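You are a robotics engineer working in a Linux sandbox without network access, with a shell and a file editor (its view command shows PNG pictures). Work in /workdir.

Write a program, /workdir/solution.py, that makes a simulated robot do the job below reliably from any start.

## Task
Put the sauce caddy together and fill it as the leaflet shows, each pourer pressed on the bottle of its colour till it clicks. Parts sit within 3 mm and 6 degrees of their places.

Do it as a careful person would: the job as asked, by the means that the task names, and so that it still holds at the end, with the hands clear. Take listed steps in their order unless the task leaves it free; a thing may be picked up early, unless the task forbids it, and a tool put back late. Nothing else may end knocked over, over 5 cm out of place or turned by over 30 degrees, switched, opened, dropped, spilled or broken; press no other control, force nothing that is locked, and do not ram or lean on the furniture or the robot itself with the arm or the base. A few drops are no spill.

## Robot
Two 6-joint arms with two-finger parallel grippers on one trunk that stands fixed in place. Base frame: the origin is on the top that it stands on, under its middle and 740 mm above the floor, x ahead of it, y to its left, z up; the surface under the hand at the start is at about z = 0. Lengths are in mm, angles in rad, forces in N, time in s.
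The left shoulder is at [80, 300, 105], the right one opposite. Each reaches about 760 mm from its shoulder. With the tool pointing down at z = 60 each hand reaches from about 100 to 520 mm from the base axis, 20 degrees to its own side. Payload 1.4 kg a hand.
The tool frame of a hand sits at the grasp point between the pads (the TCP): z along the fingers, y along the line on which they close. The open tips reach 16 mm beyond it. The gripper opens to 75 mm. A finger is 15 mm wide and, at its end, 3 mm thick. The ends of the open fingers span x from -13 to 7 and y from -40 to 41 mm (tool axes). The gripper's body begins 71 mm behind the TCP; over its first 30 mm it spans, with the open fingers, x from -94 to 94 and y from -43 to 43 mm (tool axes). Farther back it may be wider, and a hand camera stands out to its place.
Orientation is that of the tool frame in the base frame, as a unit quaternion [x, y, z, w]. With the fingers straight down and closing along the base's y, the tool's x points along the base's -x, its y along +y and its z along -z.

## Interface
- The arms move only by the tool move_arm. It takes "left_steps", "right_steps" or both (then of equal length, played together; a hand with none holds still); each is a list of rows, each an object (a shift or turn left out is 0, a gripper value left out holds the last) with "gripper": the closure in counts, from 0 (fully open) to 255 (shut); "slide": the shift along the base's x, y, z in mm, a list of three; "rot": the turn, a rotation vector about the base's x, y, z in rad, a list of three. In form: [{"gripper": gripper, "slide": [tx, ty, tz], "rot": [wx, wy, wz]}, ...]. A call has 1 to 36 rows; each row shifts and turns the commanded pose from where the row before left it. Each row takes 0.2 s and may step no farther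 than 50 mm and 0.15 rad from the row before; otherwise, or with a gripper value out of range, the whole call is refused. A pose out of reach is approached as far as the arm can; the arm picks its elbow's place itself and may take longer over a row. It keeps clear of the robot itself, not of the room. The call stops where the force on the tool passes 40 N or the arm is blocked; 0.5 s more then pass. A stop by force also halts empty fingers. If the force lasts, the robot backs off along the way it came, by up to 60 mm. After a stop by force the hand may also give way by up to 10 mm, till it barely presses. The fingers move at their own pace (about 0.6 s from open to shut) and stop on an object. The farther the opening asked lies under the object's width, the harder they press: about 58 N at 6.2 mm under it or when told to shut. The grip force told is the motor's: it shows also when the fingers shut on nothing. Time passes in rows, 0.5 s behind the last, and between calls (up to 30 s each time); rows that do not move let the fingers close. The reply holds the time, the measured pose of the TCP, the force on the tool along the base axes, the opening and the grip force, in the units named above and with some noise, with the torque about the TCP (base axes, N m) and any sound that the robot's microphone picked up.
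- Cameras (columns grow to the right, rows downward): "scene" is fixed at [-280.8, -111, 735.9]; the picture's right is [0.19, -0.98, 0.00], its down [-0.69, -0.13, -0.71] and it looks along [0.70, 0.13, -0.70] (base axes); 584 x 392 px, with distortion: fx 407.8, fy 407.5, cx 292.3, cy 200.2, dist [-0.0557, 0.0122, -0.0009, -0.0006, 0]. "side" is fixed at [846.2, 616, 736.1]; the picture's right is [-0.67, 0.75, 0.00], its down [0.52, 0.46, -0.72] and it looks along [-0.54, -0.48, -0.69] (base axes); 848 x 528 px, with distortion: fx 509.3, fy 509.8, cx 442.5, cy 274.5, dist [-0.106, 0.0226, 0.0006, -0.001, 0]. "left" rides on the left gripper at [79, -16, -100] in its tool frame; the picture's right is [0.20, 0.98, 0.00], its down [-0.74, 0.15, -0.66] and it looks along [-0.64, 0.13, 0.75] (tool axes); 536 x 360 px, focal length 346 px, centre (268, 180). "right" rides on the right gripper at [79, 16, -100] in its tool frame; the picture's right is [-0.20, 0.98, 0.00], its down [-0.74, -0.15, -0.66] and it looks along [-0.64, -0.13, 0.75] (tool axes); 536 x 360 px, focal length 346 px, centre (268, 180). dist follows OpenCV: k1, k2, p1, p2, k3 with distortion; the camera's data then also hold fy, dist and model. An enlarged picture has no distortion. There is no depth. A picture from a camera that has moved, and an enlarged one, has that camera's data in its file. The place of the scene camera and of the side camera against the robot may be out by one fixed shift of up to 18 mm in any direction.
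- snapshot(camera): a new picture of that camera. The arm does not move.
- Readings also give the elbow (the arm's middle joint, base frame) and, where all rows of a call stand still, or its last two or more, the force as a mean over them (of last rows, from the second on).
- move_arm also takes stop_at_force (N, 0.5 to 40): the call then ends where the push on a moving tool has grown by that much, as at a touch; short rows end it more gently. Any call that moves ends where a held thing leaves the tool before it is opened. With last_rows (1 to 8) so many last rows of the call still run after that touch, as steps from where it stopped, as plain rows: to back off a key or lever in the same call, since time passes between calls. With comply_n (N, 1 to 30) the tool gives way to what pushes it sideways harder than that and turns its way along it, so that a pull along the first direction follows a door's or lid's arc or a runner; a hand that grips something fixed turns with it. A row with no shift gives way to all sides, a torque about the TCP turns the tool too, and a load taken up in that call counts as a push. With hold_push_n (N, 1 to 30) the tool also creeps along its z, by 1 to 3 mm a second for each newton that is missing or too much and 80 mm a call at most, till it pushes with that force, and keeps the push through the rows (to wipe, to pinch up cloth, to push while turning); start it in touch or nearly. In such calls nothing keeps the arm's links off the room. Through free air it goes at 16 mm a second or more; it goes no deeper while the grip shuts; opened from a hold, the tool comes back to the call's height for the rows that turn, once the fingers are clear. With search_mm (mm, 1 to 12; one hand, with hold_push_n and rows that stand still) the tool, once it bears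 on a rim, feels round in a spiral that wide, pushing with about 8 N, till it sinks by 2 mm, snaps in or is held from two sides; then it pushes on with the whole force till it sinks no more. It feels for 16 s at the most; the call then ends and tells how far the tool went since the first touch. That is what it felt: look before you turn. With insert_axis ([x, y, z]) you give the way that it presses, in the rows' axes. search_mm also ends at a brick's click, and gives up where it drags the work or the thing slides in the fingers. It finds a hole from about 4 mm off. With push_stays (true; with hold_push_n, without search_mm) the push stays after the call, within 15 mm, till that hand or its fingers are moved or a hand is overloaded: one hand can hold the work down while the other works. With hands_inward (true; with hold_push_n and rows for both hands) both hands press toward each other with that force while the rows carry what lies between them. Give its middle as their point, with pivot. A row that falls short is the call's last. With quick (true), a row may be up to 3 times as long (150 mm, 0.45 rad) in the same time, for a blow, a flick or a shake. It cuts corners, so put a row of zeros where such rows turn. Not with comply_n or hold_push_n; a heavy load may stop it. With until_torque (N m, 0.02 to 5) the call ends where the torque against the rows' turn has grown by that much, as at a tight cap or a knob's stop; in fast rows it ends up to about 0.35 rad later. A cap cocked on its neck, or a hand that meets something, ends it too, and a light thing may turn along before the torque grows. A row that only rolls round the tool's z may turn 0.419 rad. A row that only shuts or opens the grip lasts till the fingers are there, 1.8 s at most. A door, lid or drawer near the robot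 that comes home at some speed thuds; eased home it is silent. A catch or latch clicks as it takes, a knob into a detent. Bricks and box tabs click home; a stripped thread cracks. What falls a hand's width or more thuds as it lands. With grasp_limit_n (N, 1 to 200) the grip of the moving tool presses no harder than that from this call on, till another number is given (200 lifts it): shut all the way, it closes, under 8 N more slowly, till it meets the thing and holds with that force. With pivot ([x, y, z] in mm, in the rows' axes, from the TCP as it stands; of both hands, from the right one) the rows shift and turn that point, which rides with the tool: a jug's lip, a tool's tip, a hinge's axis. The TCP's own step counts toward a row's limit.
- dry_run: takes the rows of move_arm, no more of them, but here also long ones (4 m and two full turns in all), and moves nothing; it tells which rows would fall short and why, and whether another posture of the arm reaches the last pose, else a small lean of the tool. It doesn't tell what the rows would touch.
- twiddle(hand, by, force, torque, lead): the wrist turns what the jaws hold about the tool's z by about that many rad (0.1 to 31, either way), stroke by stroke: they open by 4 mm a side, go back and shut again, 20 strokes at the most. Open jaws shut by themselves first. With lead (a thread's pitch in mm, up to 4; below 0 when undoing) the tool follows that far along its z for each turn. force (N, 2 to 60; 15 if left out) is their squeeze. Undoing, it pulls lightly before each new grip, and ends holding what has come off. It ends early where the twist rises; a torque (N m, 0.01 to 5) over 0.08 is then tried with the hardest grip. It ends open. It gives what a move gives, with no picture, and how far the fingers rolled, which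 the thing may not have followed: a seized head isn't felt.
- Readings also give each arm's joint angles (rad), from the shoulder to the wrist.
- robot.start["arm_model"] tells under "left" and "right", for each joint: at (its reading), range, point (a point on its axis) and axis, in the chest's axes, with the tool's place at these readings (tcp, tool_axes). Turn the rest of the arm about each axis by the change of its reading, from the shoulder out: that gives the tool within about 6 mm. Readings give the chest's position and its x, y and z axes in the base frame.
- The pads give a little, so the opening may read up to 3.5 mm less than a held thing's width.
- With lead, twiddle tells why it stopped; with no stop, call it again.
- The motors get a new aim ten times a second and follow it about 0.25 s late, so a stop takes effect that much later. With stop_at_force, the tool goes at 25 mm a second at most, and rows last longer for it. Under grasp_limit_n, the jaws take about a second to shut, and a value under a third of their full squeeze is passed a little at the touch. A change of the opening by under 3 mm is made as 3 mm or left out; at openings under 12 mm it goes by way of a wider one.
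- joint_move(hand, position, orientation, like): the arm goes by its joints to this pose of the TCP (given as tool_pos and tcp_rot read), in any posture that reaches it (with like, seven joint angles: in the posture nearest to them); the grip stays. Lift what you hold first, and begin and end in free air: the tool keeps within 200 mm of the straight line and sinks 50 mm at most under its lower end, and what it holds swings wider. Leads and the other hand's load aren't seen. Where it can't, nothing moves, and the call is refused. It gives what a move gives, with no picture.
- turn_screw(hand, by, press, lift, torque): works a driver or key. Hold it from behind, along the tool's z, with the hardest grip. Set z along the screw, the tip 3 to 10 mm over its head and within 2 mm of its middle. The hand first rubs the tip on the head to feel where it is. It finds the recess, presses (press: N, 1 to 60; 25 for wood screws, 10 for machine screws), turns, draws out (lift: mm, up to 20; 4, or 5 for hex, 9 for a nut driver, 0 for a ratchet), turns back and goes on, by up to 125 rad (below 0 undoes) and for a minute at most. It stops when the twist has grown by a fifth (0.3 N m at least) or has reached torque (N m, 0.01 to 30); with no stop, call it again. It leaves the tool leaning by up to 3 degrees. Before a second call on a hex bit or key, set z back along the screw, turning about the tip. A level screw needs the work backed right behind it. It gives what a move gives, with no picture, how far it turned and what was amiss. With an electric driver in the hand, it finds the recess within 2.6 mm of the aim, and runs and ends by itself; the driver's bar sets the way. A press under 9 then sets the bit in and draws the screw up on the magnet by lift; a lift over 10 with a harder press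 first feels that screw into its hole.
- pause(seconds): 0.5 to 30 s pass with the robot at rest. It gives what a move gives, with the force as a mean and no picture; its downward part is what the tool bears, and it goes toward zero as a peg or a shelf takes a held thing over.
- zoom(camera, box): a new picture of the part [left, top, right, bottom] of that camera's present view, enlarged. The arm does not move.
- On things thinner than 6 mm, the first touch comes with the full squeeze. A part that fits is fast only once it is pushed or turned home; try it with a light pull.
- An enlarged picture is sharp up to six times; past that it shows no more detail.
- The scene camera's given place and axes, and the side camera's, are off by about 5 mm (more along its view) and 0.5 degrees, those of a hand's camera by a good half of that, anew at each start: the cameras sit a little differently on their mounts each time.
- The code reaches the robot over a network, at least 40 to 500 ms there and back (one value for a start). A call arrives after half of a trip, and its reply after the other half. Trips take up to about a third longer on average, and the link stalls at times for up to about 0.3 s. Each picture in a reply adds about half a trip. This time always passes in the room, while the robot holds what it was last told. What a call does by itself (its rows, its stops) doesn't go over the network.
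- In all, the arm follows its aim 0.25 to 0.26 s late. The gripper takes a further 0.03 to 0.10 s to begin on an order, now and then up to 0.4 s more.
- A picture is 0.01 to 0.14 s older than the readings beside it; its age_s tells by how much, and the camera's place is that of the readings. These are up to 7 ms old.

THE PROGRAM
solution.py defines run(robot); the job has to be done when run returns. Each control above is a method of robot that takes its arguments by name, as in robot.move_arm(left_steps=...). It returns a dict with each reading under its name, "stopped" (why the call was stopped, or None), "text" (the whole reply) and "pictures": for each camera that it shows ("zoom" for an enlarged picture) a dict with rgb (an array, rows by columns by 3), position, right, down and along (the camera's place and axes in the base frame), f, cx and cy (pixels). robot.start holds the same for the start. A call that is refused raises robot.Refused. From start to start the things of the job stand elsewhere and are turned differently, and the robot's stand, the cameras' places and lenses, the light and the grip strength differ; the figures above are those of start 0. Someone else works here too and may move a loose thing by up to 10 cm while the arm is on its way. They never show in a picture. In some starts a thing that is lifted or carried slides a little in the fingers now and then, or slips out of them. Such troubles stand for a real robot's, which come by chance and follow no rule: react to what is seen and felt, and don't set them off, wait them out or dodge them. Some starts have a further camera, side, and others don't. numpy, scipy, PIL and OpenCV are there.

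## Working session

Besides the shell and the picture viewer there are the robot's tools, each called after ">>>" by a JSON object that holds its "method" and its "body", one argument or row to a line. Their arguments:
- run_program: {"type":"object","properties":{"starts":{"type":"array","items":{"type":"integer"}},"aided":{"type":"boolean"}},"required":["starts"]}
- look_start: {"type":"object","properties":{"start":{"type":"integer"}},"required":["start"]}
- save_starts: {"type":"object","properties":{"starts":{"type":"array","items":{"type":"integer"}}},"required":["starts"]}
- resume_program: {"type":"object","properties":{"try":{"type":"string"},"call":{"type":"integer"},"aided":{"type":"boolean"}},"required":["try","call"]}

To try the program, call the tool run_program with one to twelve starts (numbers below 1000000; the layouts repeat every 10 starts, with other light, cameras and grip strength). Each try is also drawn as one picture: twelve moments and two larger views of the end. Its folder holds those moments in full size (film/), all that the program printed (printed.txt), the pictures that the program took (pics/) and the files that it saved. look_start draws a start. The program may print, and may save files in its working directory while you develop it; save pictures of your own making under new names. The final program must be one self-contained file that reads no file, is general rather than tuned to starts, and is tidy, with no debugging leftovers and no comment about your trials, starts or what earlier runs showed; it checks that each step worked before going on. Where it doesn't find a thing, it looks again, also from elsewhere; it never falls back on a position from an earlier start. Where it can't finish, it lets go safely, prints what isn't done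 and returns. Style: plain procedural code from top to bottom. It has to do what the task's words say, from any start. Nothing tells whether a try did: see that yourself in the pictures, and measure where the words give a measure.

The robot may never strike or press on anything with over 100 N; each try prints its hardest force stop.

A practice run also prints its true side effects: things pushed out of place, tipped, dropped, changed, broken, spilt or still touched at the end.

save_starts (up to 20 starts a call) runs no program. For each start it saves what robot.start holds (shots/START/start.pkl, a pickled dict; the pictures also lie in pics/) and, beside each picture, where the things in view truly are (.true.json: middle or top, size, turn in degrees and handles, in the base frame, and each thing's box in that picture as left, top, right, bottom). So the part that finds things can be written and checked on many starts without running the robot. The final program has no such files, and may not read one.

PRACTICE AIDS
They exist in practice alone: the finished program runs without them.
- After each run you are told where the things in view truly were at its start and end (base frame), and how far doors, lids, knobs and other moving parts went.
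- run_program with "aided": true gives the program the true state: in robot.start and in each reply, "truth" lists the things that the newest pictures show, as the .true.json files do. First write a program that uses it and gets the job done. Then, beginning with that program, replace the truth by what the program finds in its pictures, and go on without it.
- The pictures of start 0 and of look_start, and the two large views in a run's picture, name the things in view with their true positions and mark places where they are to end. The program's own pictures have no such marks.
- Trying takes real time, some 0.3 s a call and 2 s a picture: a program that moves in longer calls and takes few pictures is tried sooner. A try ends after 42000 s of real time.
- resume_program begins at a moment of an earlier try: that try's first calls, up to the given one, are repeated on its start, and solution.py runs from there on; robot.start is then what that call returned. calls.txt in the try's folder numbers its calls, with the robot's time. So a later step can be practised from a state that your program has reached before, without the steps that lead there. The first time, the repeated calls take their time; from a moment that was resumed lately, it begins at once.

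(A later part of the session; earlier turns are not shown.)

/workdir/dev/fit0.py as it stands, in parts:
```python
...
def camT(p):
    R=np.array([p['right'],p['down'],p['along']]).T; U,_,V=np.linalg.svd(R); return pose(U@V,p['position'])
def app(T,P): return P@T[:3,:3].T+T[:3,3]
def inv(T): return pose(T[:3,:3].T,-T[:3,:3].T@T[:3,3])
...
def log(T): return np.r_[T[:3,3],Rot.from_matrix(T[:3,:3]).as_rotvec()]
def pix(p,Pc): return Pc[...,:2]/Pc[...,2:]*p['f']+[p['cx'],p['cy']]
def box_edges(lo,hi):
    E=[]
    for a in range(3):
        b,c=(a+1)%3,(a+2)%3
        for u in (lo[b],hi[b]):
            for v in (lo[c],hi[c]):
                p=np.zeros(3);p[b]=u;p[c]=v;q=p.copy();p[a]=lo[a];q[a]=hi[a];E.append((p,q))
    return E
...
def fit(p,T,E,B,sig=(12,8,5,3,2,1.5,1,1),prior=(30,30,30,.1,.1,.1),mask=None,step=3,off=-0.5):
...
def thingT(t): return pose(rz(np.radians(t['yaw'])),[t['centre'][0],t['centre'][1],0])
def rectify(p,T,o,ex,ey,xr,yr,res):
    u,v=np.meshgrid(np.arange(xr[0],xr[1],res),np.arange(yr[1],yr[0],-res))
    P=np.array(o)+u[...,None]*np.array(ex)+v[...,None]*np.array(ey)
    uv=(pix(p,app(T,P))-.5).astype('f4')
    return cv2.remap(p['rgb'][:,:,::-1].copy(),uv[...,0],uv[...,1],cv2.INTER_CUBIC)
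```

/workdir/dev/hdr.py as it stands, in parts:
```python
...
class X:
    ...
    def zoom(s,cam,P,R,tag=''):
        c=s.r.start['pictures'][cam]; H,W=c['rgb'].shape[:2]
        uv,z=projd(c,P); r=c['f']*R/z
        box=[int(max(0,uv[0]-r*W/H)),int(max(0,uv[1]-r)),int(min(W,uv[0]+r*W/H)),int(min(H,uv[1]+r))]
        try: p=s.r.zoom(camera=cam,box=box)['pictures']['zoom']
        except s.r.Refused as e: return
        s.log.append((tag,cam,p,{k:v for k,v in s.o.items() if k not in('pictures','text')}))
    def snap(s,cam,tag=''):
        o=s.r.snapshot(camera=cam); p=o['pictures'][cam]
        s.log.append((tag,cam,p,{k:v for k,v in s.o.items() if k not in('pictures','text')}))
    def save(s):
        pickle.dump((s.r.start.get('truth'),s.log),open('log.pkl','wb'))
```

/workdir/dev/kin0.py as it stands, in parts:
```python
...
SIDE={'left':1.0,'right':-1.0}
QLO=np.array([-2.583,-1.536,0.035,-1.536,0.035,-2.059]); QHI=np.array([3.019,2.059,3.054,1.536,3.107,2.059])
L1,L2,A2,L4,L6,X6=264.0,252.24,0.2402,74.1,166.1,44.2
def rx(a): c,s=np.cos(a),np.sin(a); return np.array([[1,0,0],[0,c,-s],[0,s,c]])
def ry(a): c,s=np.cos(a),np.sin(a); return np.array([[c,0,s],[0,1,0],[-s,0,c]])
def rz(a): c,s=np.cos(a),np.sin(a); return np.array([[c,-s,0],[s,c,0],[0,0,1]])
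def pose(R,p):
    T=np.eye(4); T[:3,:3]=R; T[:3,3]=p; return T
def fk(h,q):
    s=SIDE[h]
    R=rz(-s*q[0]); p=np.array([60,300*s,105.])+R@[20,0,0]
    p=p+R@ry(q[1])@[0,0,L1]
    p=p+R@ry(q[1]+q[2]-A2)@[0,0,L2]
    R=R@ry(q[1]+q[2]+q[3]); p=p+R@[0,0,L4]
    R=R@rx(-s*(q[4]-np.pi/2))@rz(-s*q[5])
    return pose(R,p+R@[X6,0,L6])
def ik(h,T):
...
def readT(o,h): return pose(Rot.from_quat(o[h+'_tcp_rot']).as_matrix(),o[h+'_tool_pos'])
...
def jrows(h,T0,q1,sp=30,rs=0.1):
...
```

View /workdir/m.png

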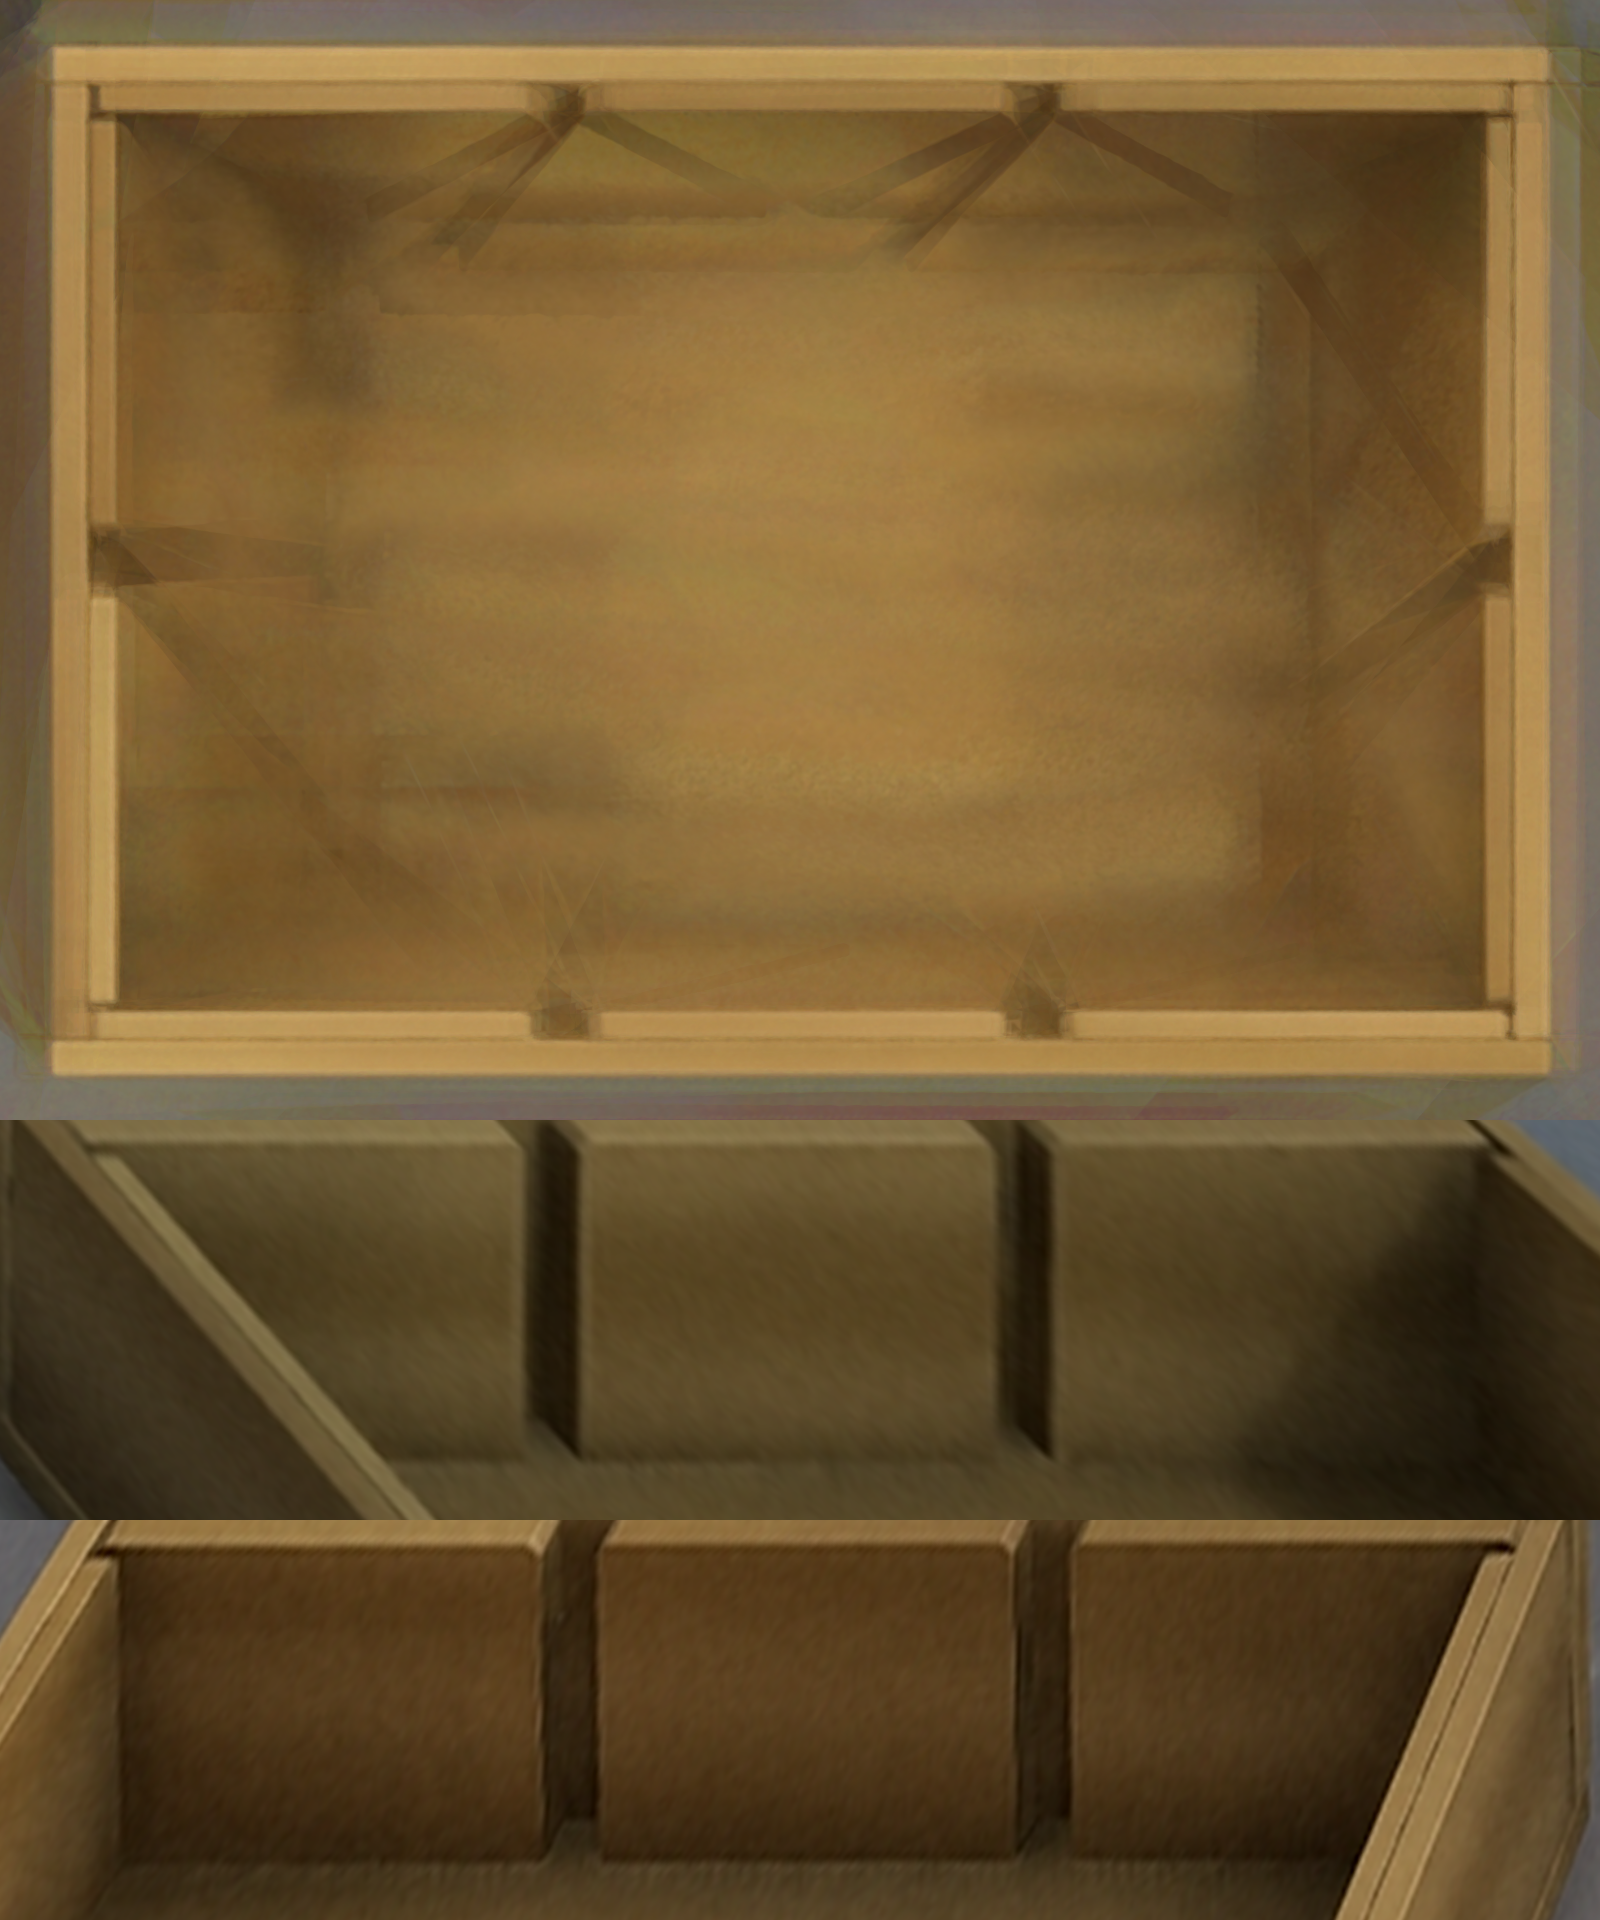

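```bash
cd /workdir/dev; cat > t2.py <<'E'
from fit0 import *
import pickle
np.set_printoptions(precision=2,suppress=True,linewidth=160)
B=[([-60,-75,0],[60,75,5]),([-59,-63,5],[59,-57,45]),([-59,-3,5],[59,3,45]),([-88,57,5],[88,63,45]),([-45,57,45],[45,63,155])]
E=sum([box_edges(*b) for b in B],[])
tops=[];H=[];D=[];S=[]
for s in [0,1,2,3,4,5,16,7,8,9]:
    Tr,out=pickle.load(open(f'../runs/005_start{s}/z.pkl','rb'))
    t=[t for t in Tr if t['name']=='divider holder'][0]
    for cam,n,p in out:
        if n!='divider holder': continue
        T0=inv(camT(p))@thingT(t)
        f=p['rgb'].astype('f4'); m=((f[...,0]-f[...,2])/(f[...,0]+10)>.25).astype('f4')
        tm=np.zeros_like(m)
        for b in B: cv2.fillConvexPoly(tm,cv2.convexHull(pix(p,app(T0,np.array([e[k] for e in box_edges(*b) for k in (0,1)]))).astype('i4')),1)
        r=cv2.matchTemplate(cv2.copyMakeBorder(m*2-1,100,100,100,100,cv2.BORDER_CONSTANT,value=0),tm,cv2.TM_CCORR); _,_,_,l=cv2.minMaxLoc(r)
        T0[:2,3]+=(np.array(l)-100)*T0[2,3]/p['f']
        T,r=fit(p,T0,E,B,prior=(10,10,10,.01,.01,.02),sig=(8,5,3,2,1.5,1,1))
        C=inv(T)[:3,3]
        if r and r['q']>.62:
            tops.append(rectify(p,T,[0,0,17],[1,0,0],[0,1,0],(-100,100),(-85,85),.25))
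            if abs(C[1])>400: print(s,cam,r['q'],C); H.append(rectify(p,T,[0,60+3*np.sign(C[1]),0],[1,0,0],[0,0,1],(-100,100),(-5,165),.25))
            if C[1]<-400: D.append(rectify(p,T,[0,-63,0],[1,0,0],[0,0,1],(-100,100),(-5,55),.25))
g=lambda im:np.clip(255*(im/255.)**.6,0,255).astype('u1')
med=lambda L:g(np.median(np.array(L),0))
cv2.imwrite('../m.png',np.vstack([np.hstack([med(tops),med(H)]),np.hstack([med(D),g(D[0])])]))
E
python3 t2.py
```

```text
2 side 0.7699737322828452 [-844.21 -814.31 1028.18]
3 scene 0.7660134097766045 [-250.52 -402.39  618.12]
5 side 0.7864342309113971 [ 797.86 -512.54 1085.15]
16 side 0.7856429916257851 [-895.83 -580.39 1086.96]
7 side 0.7938524882400998 [-586.65 -701.72 1335.27]
```

View /workdir/m.png

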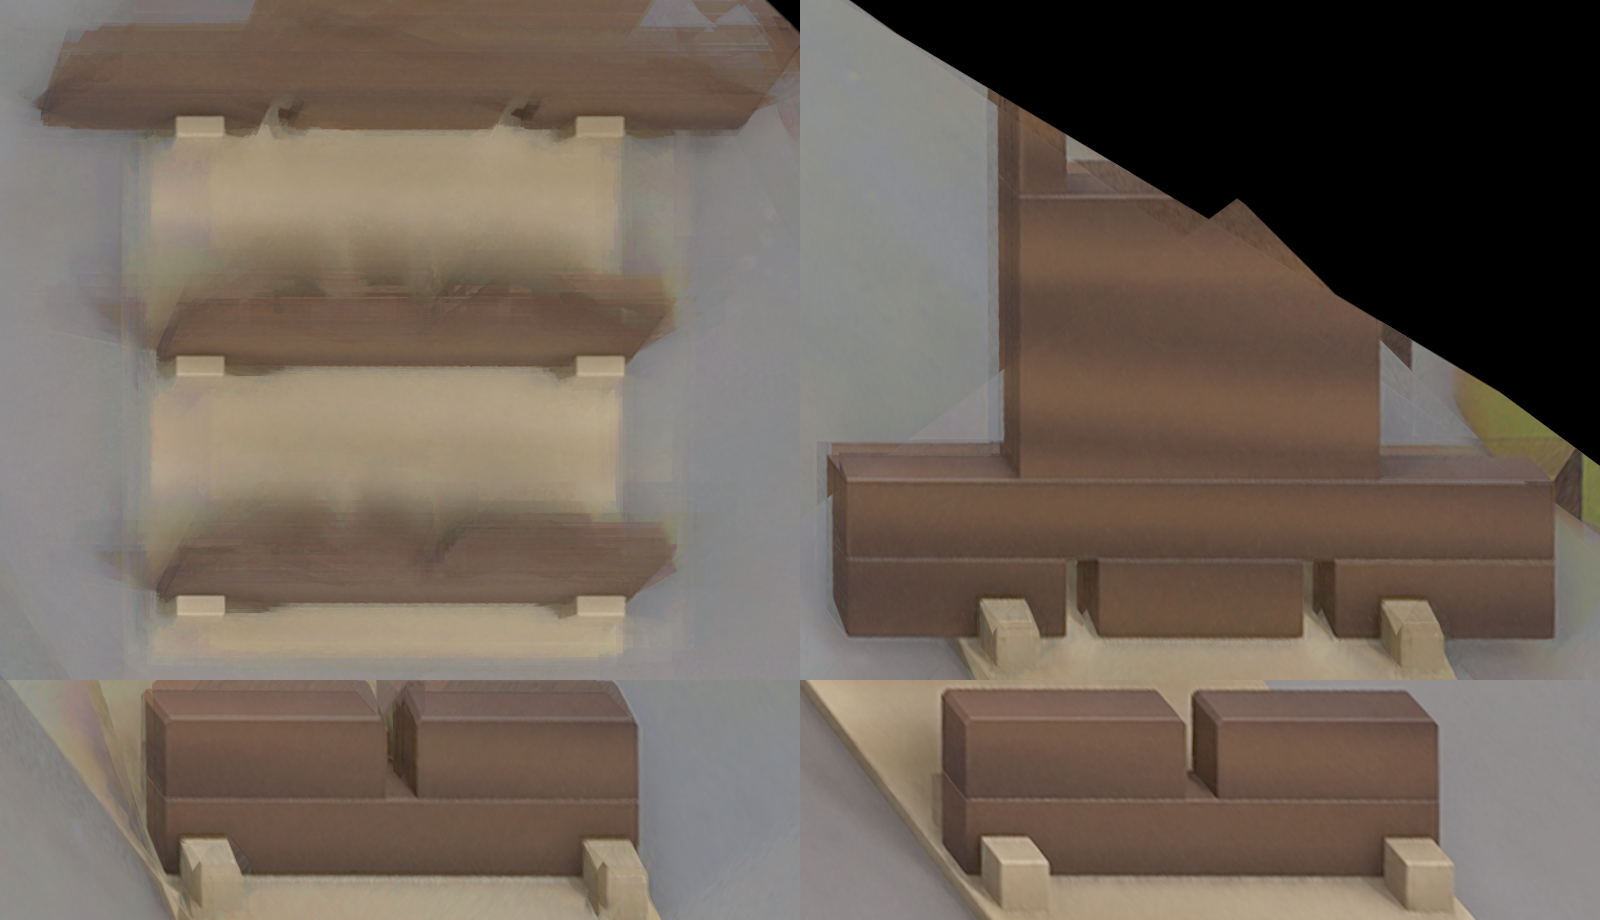

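```bash
cd /workdir/dev; cat > t3.py <<'E'
from fit0 import *
import pickle
np.set_printoptions(precision=2,suppress=True,linewidth=160)
Tr,L=pickle.load(open('../runs/007_start4/log.pkl','rb'))
G=[l for l in L if l[0]=='grip']
ims=[]
def grid(im,xr,yr,res):
    im=np.clip(255*(im/255.)**.55,0,255).astype('u1')
    for x in range(-300,300,20):
        u=int((x-xr[0])/res); v=int((yr[1]-x)/res)
        for y in range(-300,300,20):
            cv2.circle(im,(u,int((yr[1]-y)/res)),1,(0,0,255) if x%100==0 or y%100==0 else (0,200,0),-1)
        if x%40==0: cv2.putText(im,str(x),(u-10,12),0,.4,(255,0,0)); cv2.putText(im,str(x),(0,v+4),0,.4,(255,0,0))
    return im
for i,pl,o in [(8,'xz',[0,38,0]),(10,'xz',[0,-38,0]),(14,'yz',[-44,0,0]),(6,'yz',[-44,0,0])]:
    t,c,p,ob=G[i]; T=inv(camT(p))@readT(ob,'left'); C=inv(T)[:3,3]; print(i,C)
    if pl=='xz': o=[0,38*np.sign(C[1]),0]
    xr=(-130,110) if pl=='xz' else (-120,120)
    ims.append(grid(rectify(p,T,o,[1,0,0] if pl=='xz' else [0,1,0],[0,0,1],xr,(-260,40),.55),xr,(-260,40),.55))
cv2.imwrite('../m.png',np.hstack(ims))
E
python3 t3.py
```

```text
8 [ 90.61 717.7  142.23]
10 [ -90.28 -717.37  146.54]
14 [-721.69 -145.7    -6.53]
6 [-718.36   91.18  140.1 ]
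```

View /workdir/m.png

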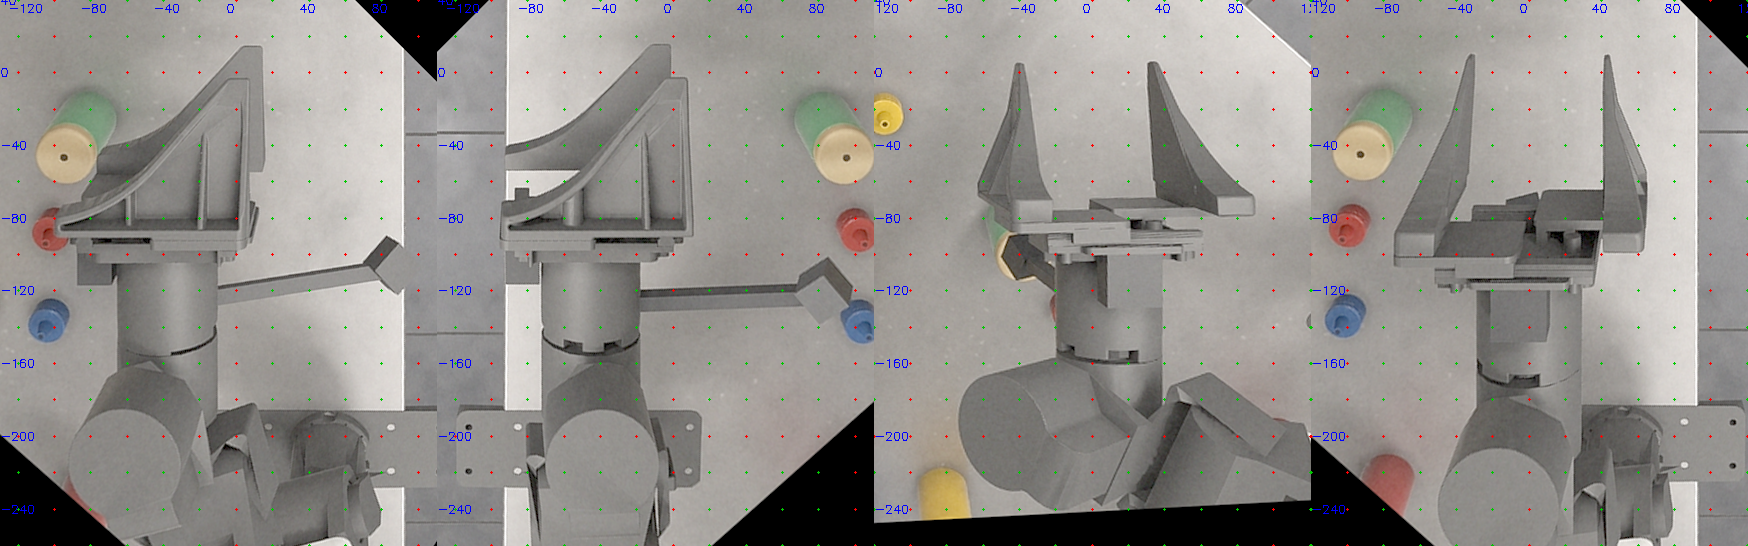

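```bash
cd /workdir/dev; cat > t4.py <<'E'
from fit0 import *
import pickle
np.set_printoptions(precision=0,suppress=True,linewidth=160)
def undist(p):
    K=np.array([[p['f'],0,p['cx']],[0,p['fy'],p['cy']],[0,0,1]]); K2=K.copy(); K2[1,1]=p['f']
    return dict(p,rgb=cv2.undistort(p['rgb'],K,p['dist'],None,K2))
# carve the post: bluish-dark pixels
g=np.mgrid[-200:400:8,-100:100:8,0:1000:8].reshape(3,-1).T.astype(float); hit=np.zeros(len(g));n=np.zeros(len(g))
tops=[]
for s in range(20):
    d=pickle.load(open(f'../shots/{s}/start.pkl','rb'))
    best=None
    for c in ('scene','side'):
        p=undist(d['pictures'][c]); f=p['rgb'].astype('f4'); 
        tb=rectify(p,inv(camT(p)),[0,0,0],[1,0,0],[0,1,0],(0,700),(-300,400),10)[...,::-1].reshape(-1,3); tb=np.median(tb[tb.sum(1)>0],0); f=f/tb
        m=((f[...,2]/(f[...,0]+.02)>1.15)&(f.mean(2)<.85))|(f.mean(2)<.3)
        Pc=app(inv(camT(p)),g); uv=pix(p,Pc).astype(int); ok=(Pc[:,2]>50)&(uv[:,0]>=0)&(uv[:,1]>=0)&(uv[:,0]<m.shape[1])&(uv[:,1]<m.shape[0])
        n[ok]+=1; hit[ok]+=m[uv[ok,1],uv[ok,0]]
        if c=='side' and s<10 or s in(16,18) and c=='scene':
            im=rectify(p,inv(camT(p)),[0,0,0],[1,0,0],[0,1,0],(-400,1300),(-900,900),4)
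            for x in range(-400,1300,200):
                for y in range(-800,900,200): cv2.circle(im,((x+400)//4,(900-y)//4),2,(0,0,255) if x and y else (0,255,0),-1)
            cv2.putText(im,str(s),(5,20),0,.7,(0,255,255),2); tops.append(im)
fr=hit/np.maximum(n,1)
for z in range(0,1000,64):
    k=(g[:,2]==z)&(fr>.7)&(n>=3)
    if k.any(): print(z,g[k].min(0),g[k].max(0),n[k].mean())
cv2.imwrite('../m.png',np.vstack([np.hstack(tops[i:i+4]) for i in (0,4,8)]))
E
python3 t4.py
```

```text
64 [-24. -28.  64.] [24. 28. 64.] 40.0
128 [-40. -12. 128.] [  0.  12. 128.] 40.0
192 [-48. -12. 192.] [-16.  12. 192.] 40.0
256 [-72. -12. 256.] [-40.  12. 256.] 39.714285714285715
320 [-88. -12. 320.] [-64.  12. 320.] 33.0
384 [-112.  -12.  384.] [-88.  12. 384.] 30.083333333333332
448 [-136.  -12.  448.] [-112.   12.  448.] 24.0
512 [-160.  -12.  512.] [-128.    4.  512.] 17.875
576 [-176.  -20.  576.] [-144.   12.  576.] 15.142857142857142
640 [-176.  -52.  640.] [-80.  28. 640.] 14.0
704 [-176.  -52.  704.] [-112.   36.  704.] 7.9411764705882355
768 [-184.   36.  768.] [-160.   84.  768.] 7.0
```

View /workdir/m.png

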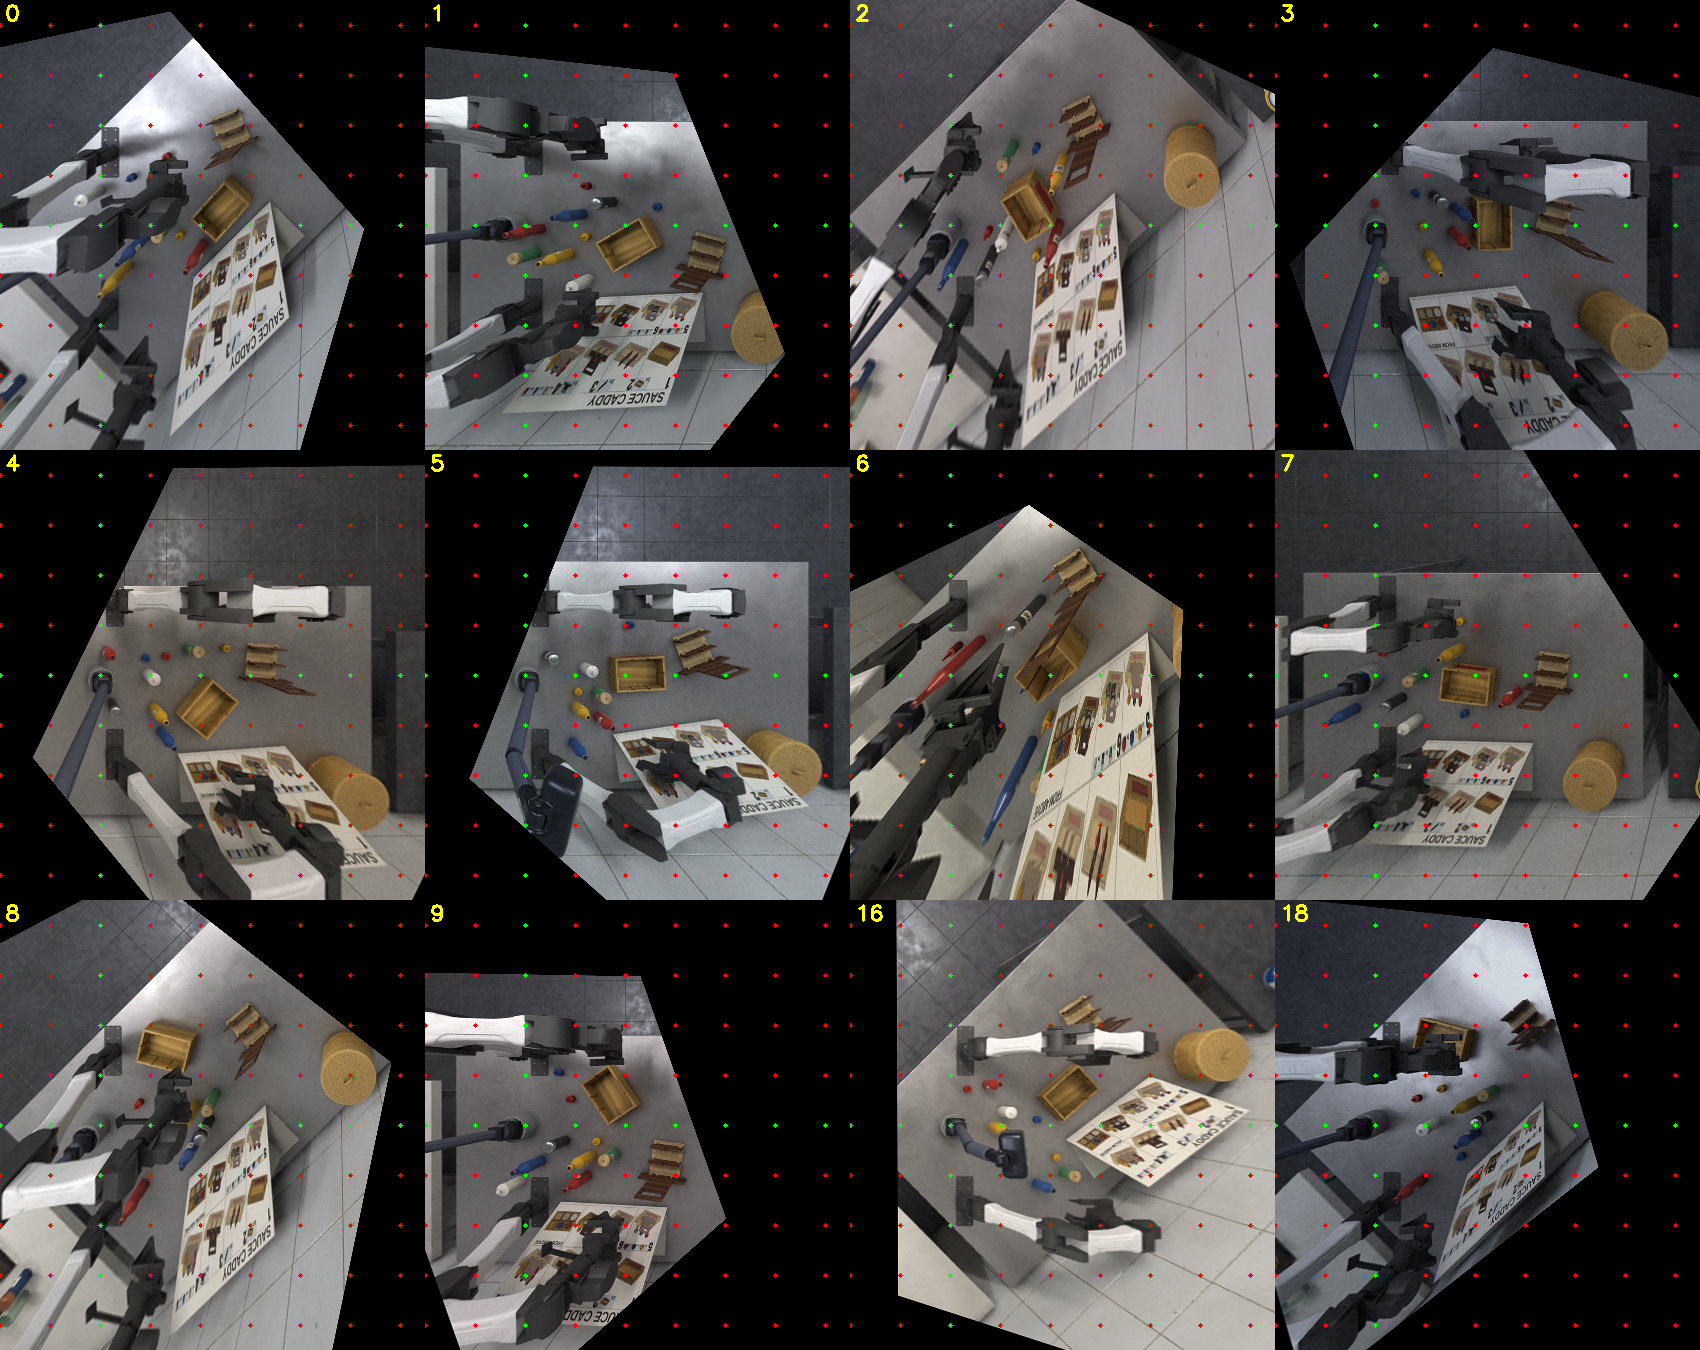

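```bash
cd /workdir
cd dev; cat > col0.py <<'E'
def rots(axis,a):
    c,s=np.cos(a),np.sin(a); R=np.zeros(np.shape(a)+(3,3)); i,j=(axis+1)%3,(axis+2)%3
    R[...,axis,axis]=1;R[...,i,i]=c;R[...,j,j]=c;R[...,j,i]=s;R[...,i,j]=-s; return R
def chain(h,Q):
    s=SIDE[h]; R0=rots(2,-s*Q[:,0]); p1=np.array([60,300*s,105.])+20*R0[:,:,0]
    R1=R0@rots(1,Q[:,1]); p2=p1+L1*R1[:,:,2]
    R2=R1@rots(1,Q[:,2]); p3=p2+R2@[-60,0,245.]
    R3=R2@rots(1,Q[:,3]); p4=p3+L4*R3[:,:,2]
    R5=R3@rots(0,-s*(Q[:,4]-np.pi/2))@rots(2,-s*Q[:,5])
    return [(R1,p1),(R2,p2),(R3,p3),(R5,p4+R5@[X6,0,L6])]
LINKS=[np.array([[0,0,z,44] for z in (60,110,160,210,264)],float),
       np.array([[-45,0,20,46]]+[[-60,0,z,40] for z in (65,110,155,200)]+[[-60,0,245,46]],float),
       np.array([[0,0,37,38],[0,0,74,38],[-32,0,74,36],[-62,0,74,38]],float)]
def hand_balls(h,w):
    B=[]
    for z in (14,8,1,-7,-16,-26,-37,-49,-61):
        r=np.interp(-z,[-16,0,20,40,60],[1.6,3,5.5,9,13]); lo=np.interp(-z,[-16,0,20,40,55,62],[-6,-20,-37,-57,-80,-97])+r
        for x in np.linspace(7-r,lo,int((7-r-lo)/max(9,1.6*r))+2): B+=[[x,w/2+r,z,r],[x,-w/2-r,z,r]]
    B+=[[x,y,-83,13] for x in (-84,-64,-44,-24,-6) for y in (-33,-11,11,33)]
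    B+=[[-44,0,z,31] for z in (-108,-132)]+[[-80,0,-102,16]]
    B+=[[x,-SIDE[h]*x*.2,-108,8] for x in (-5,10,25,40,55,68)]+[[86,-18*SIDE[h],-108,19]]
    return np.array(B)
def balls(h,Q,hb):
    F=chain(h,Q); L=LINKS+[hb]
    return np.concatenate([p[:,None]+b[:,:3]@R.transpose(0,2,1) for (R,p),b in zip(F,L)],1),np.concatenate([b[:,3] for b in L])
def sdf(P,ob):
    kind,T,hs=ob; L=(P-T[:3,3])@T[:3,:3]
    d=abs(L)-hs if kind=='box' else np.stack([np.hypot(L[...,0],L[...,1])-hs[0],abs(L[...,2])-hs[2]],-1)
    return np.linalg.norm(np.maximum(d,0),axis=-1)+np.minimum(d.max(-1),0)
def clearance(h,Q,hb,obs):
    P,r=balls(h,np.atleast_2d(Q),hb); d=P[...,2]-r
    for ob in obs: d=np.minimum(d,sdf(P,ob)-r)
    return d.min(1)
def truth_obs(Tr,skip=()):
    O=[('cyl',pose(np.eye(3),[0,0,40]),np.array([48,48,45.])),('cyl',pose(ry(-.31),[-85,0,330]),np.array([24,24,300.])),('box',pose(np.eye(3),[0,-950,0]),np.array([2000,500,2000.]))]
    for t in Tr:
        if t['name'] in skip: continue
        T=pose(rz(np.radians(t['yaw'])),t['centre']); hs=np.array(t['size'])/2
        if t['name']=='leaflet':
            T[2,3]=0; O+=[('box',T@pose(rx(-np.pi/6),[0,-96,0])@pose(np.eye(3),[0,30,153]),np.array([210,30,153.])),('box',T@pose(np.eye(3),[0,596,0]),np.array([2000,500,2000.]))]
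        elif t['name']=='handle board':
            O+=[('box',T,np.array([45,3,75.])),('box',T@pose(np.eye(3),[0,0,-55]),np.array([88,3,20.]))]
        else: O.append(('cyl' if hs[0]==hs[1] else 'box',T,hs))
    return O
def plan(h,q0,q1,ok,rng=np.random.default_rng(0)):
    def free(a,b): return ok(np.linspace(a,b,int(abs(b-a).max()/.03)+2)[1:]).all()
    if free(q0,q1): return [q1]
    for k in range(400):
        m=(q0+q1)/2+rng.normal(size=6)*min(.15+k*.005,.7)+[0,-.3,0,-.2,0,0]
        if (m>QLO+.1).all() and (m<QHI-.1).all() and ok(m[None])[0] and free(q0,m) and free(m,q1): return [m,q1]
CAM={h:pose(np.linalg.svd(M)[0]@np.linalg.svd(M)[2],[79,-16*s,-100]) for h,s in SIDE.items() for M in [np.array([[.203*s,.979,0],[-.739,.153*s,-.656],[-.642,.133*s,.755]]).T]}
E
cat > e2.py <<'E'
def run(robot):
    x=X(robot); R=np.radians; Tr=robot.start['truth']; rng=np.random.default_rng(1)
    obs=truth_obs(Tr); C=np.array([t for t in Tr if t['name']=='caddy'][0]['centre'])
    def move(h,q,hb):
        o='left' if h=='right' else 'right'
        P,r=balls(o,ik(o,x.cmd[o])[None],hand_balls(o,75))
        ob=obs+[('cyl',pose(np.eye(3),p),np.array([k,k,k])) for p,k in zip(P[0],r) if k>15]
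        q0=ik(h,x.cmd[h]); m=min(30,clearance(h,q0,hb,ob)[0]-1)
        if clearance(h,q,hb,ob)[0]<35: return False
        path=plan(h,q0,q,lambda Q:clearance(h,Q,hb,ob)>m)
        if path is None: return False
        rows=[];T=x.cmd[h]
        for k in path: rows+=jrows(h,T,k,40,.13); T=fk(h,k)
        if robot.dry_run(**{h+'_steps':rows[:36]})['text'].find('short')>=0: return False
        for i in range(0,len(rows),36): x.o=robot.move_arm(**{h+'_steps':rows[i:i+36]})
        x.o=robot.pause(seconds=.5); x.cmd[h]=T; return True
    park={'left':np.array([-.5,-.5,1.3,1.0,1.57,0]),'right':np.array([.15,-.35,1.2,1.1,1.57,0])}
    for h in SIDE: print(h,move(h,park[h],hand_balls(h,75)))
    for c in ('scene','side'):
        if c in robot.start['pictures']: x.zoom(c,C,120,'fixed')
    for h in SIDE:
        hb=hand_balls(h,0); n=0; x.o=robot.move_arm(**{h+'_steps':[{'gripper':255}]})
        for k in range(200000):
            q=rng.uniform(QLO+.12,QHI-.12); q[0]=-SIDE[h]*np.arctan2(C[1]-300*SIDE[h],C[0]-60)+rng.normal()*.4
            T=fk(h,q); Tc=T@CAM[h]; p=(C-Tc[:3,3])@Tc[:3,:3]
            if not(220<p[2]<520) or abs(p[0]/p[2])>.4 or not(-.25<p[1]/p[2]<-.05) or Tc[2,3]-20<.5*p[2] or T[2,3]<100: continue
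            if move(h,q,hb):
                x.snap(h,'cal'); x.log[-1][3]['qc']=q; n+=1
                if n>=30: break
        print(h,n,move(h,park[h],hb))
    x.save()
E
cat kin0.py hdr.py col0.py e2.py > ../solution.py
```

```text
(no output)
```

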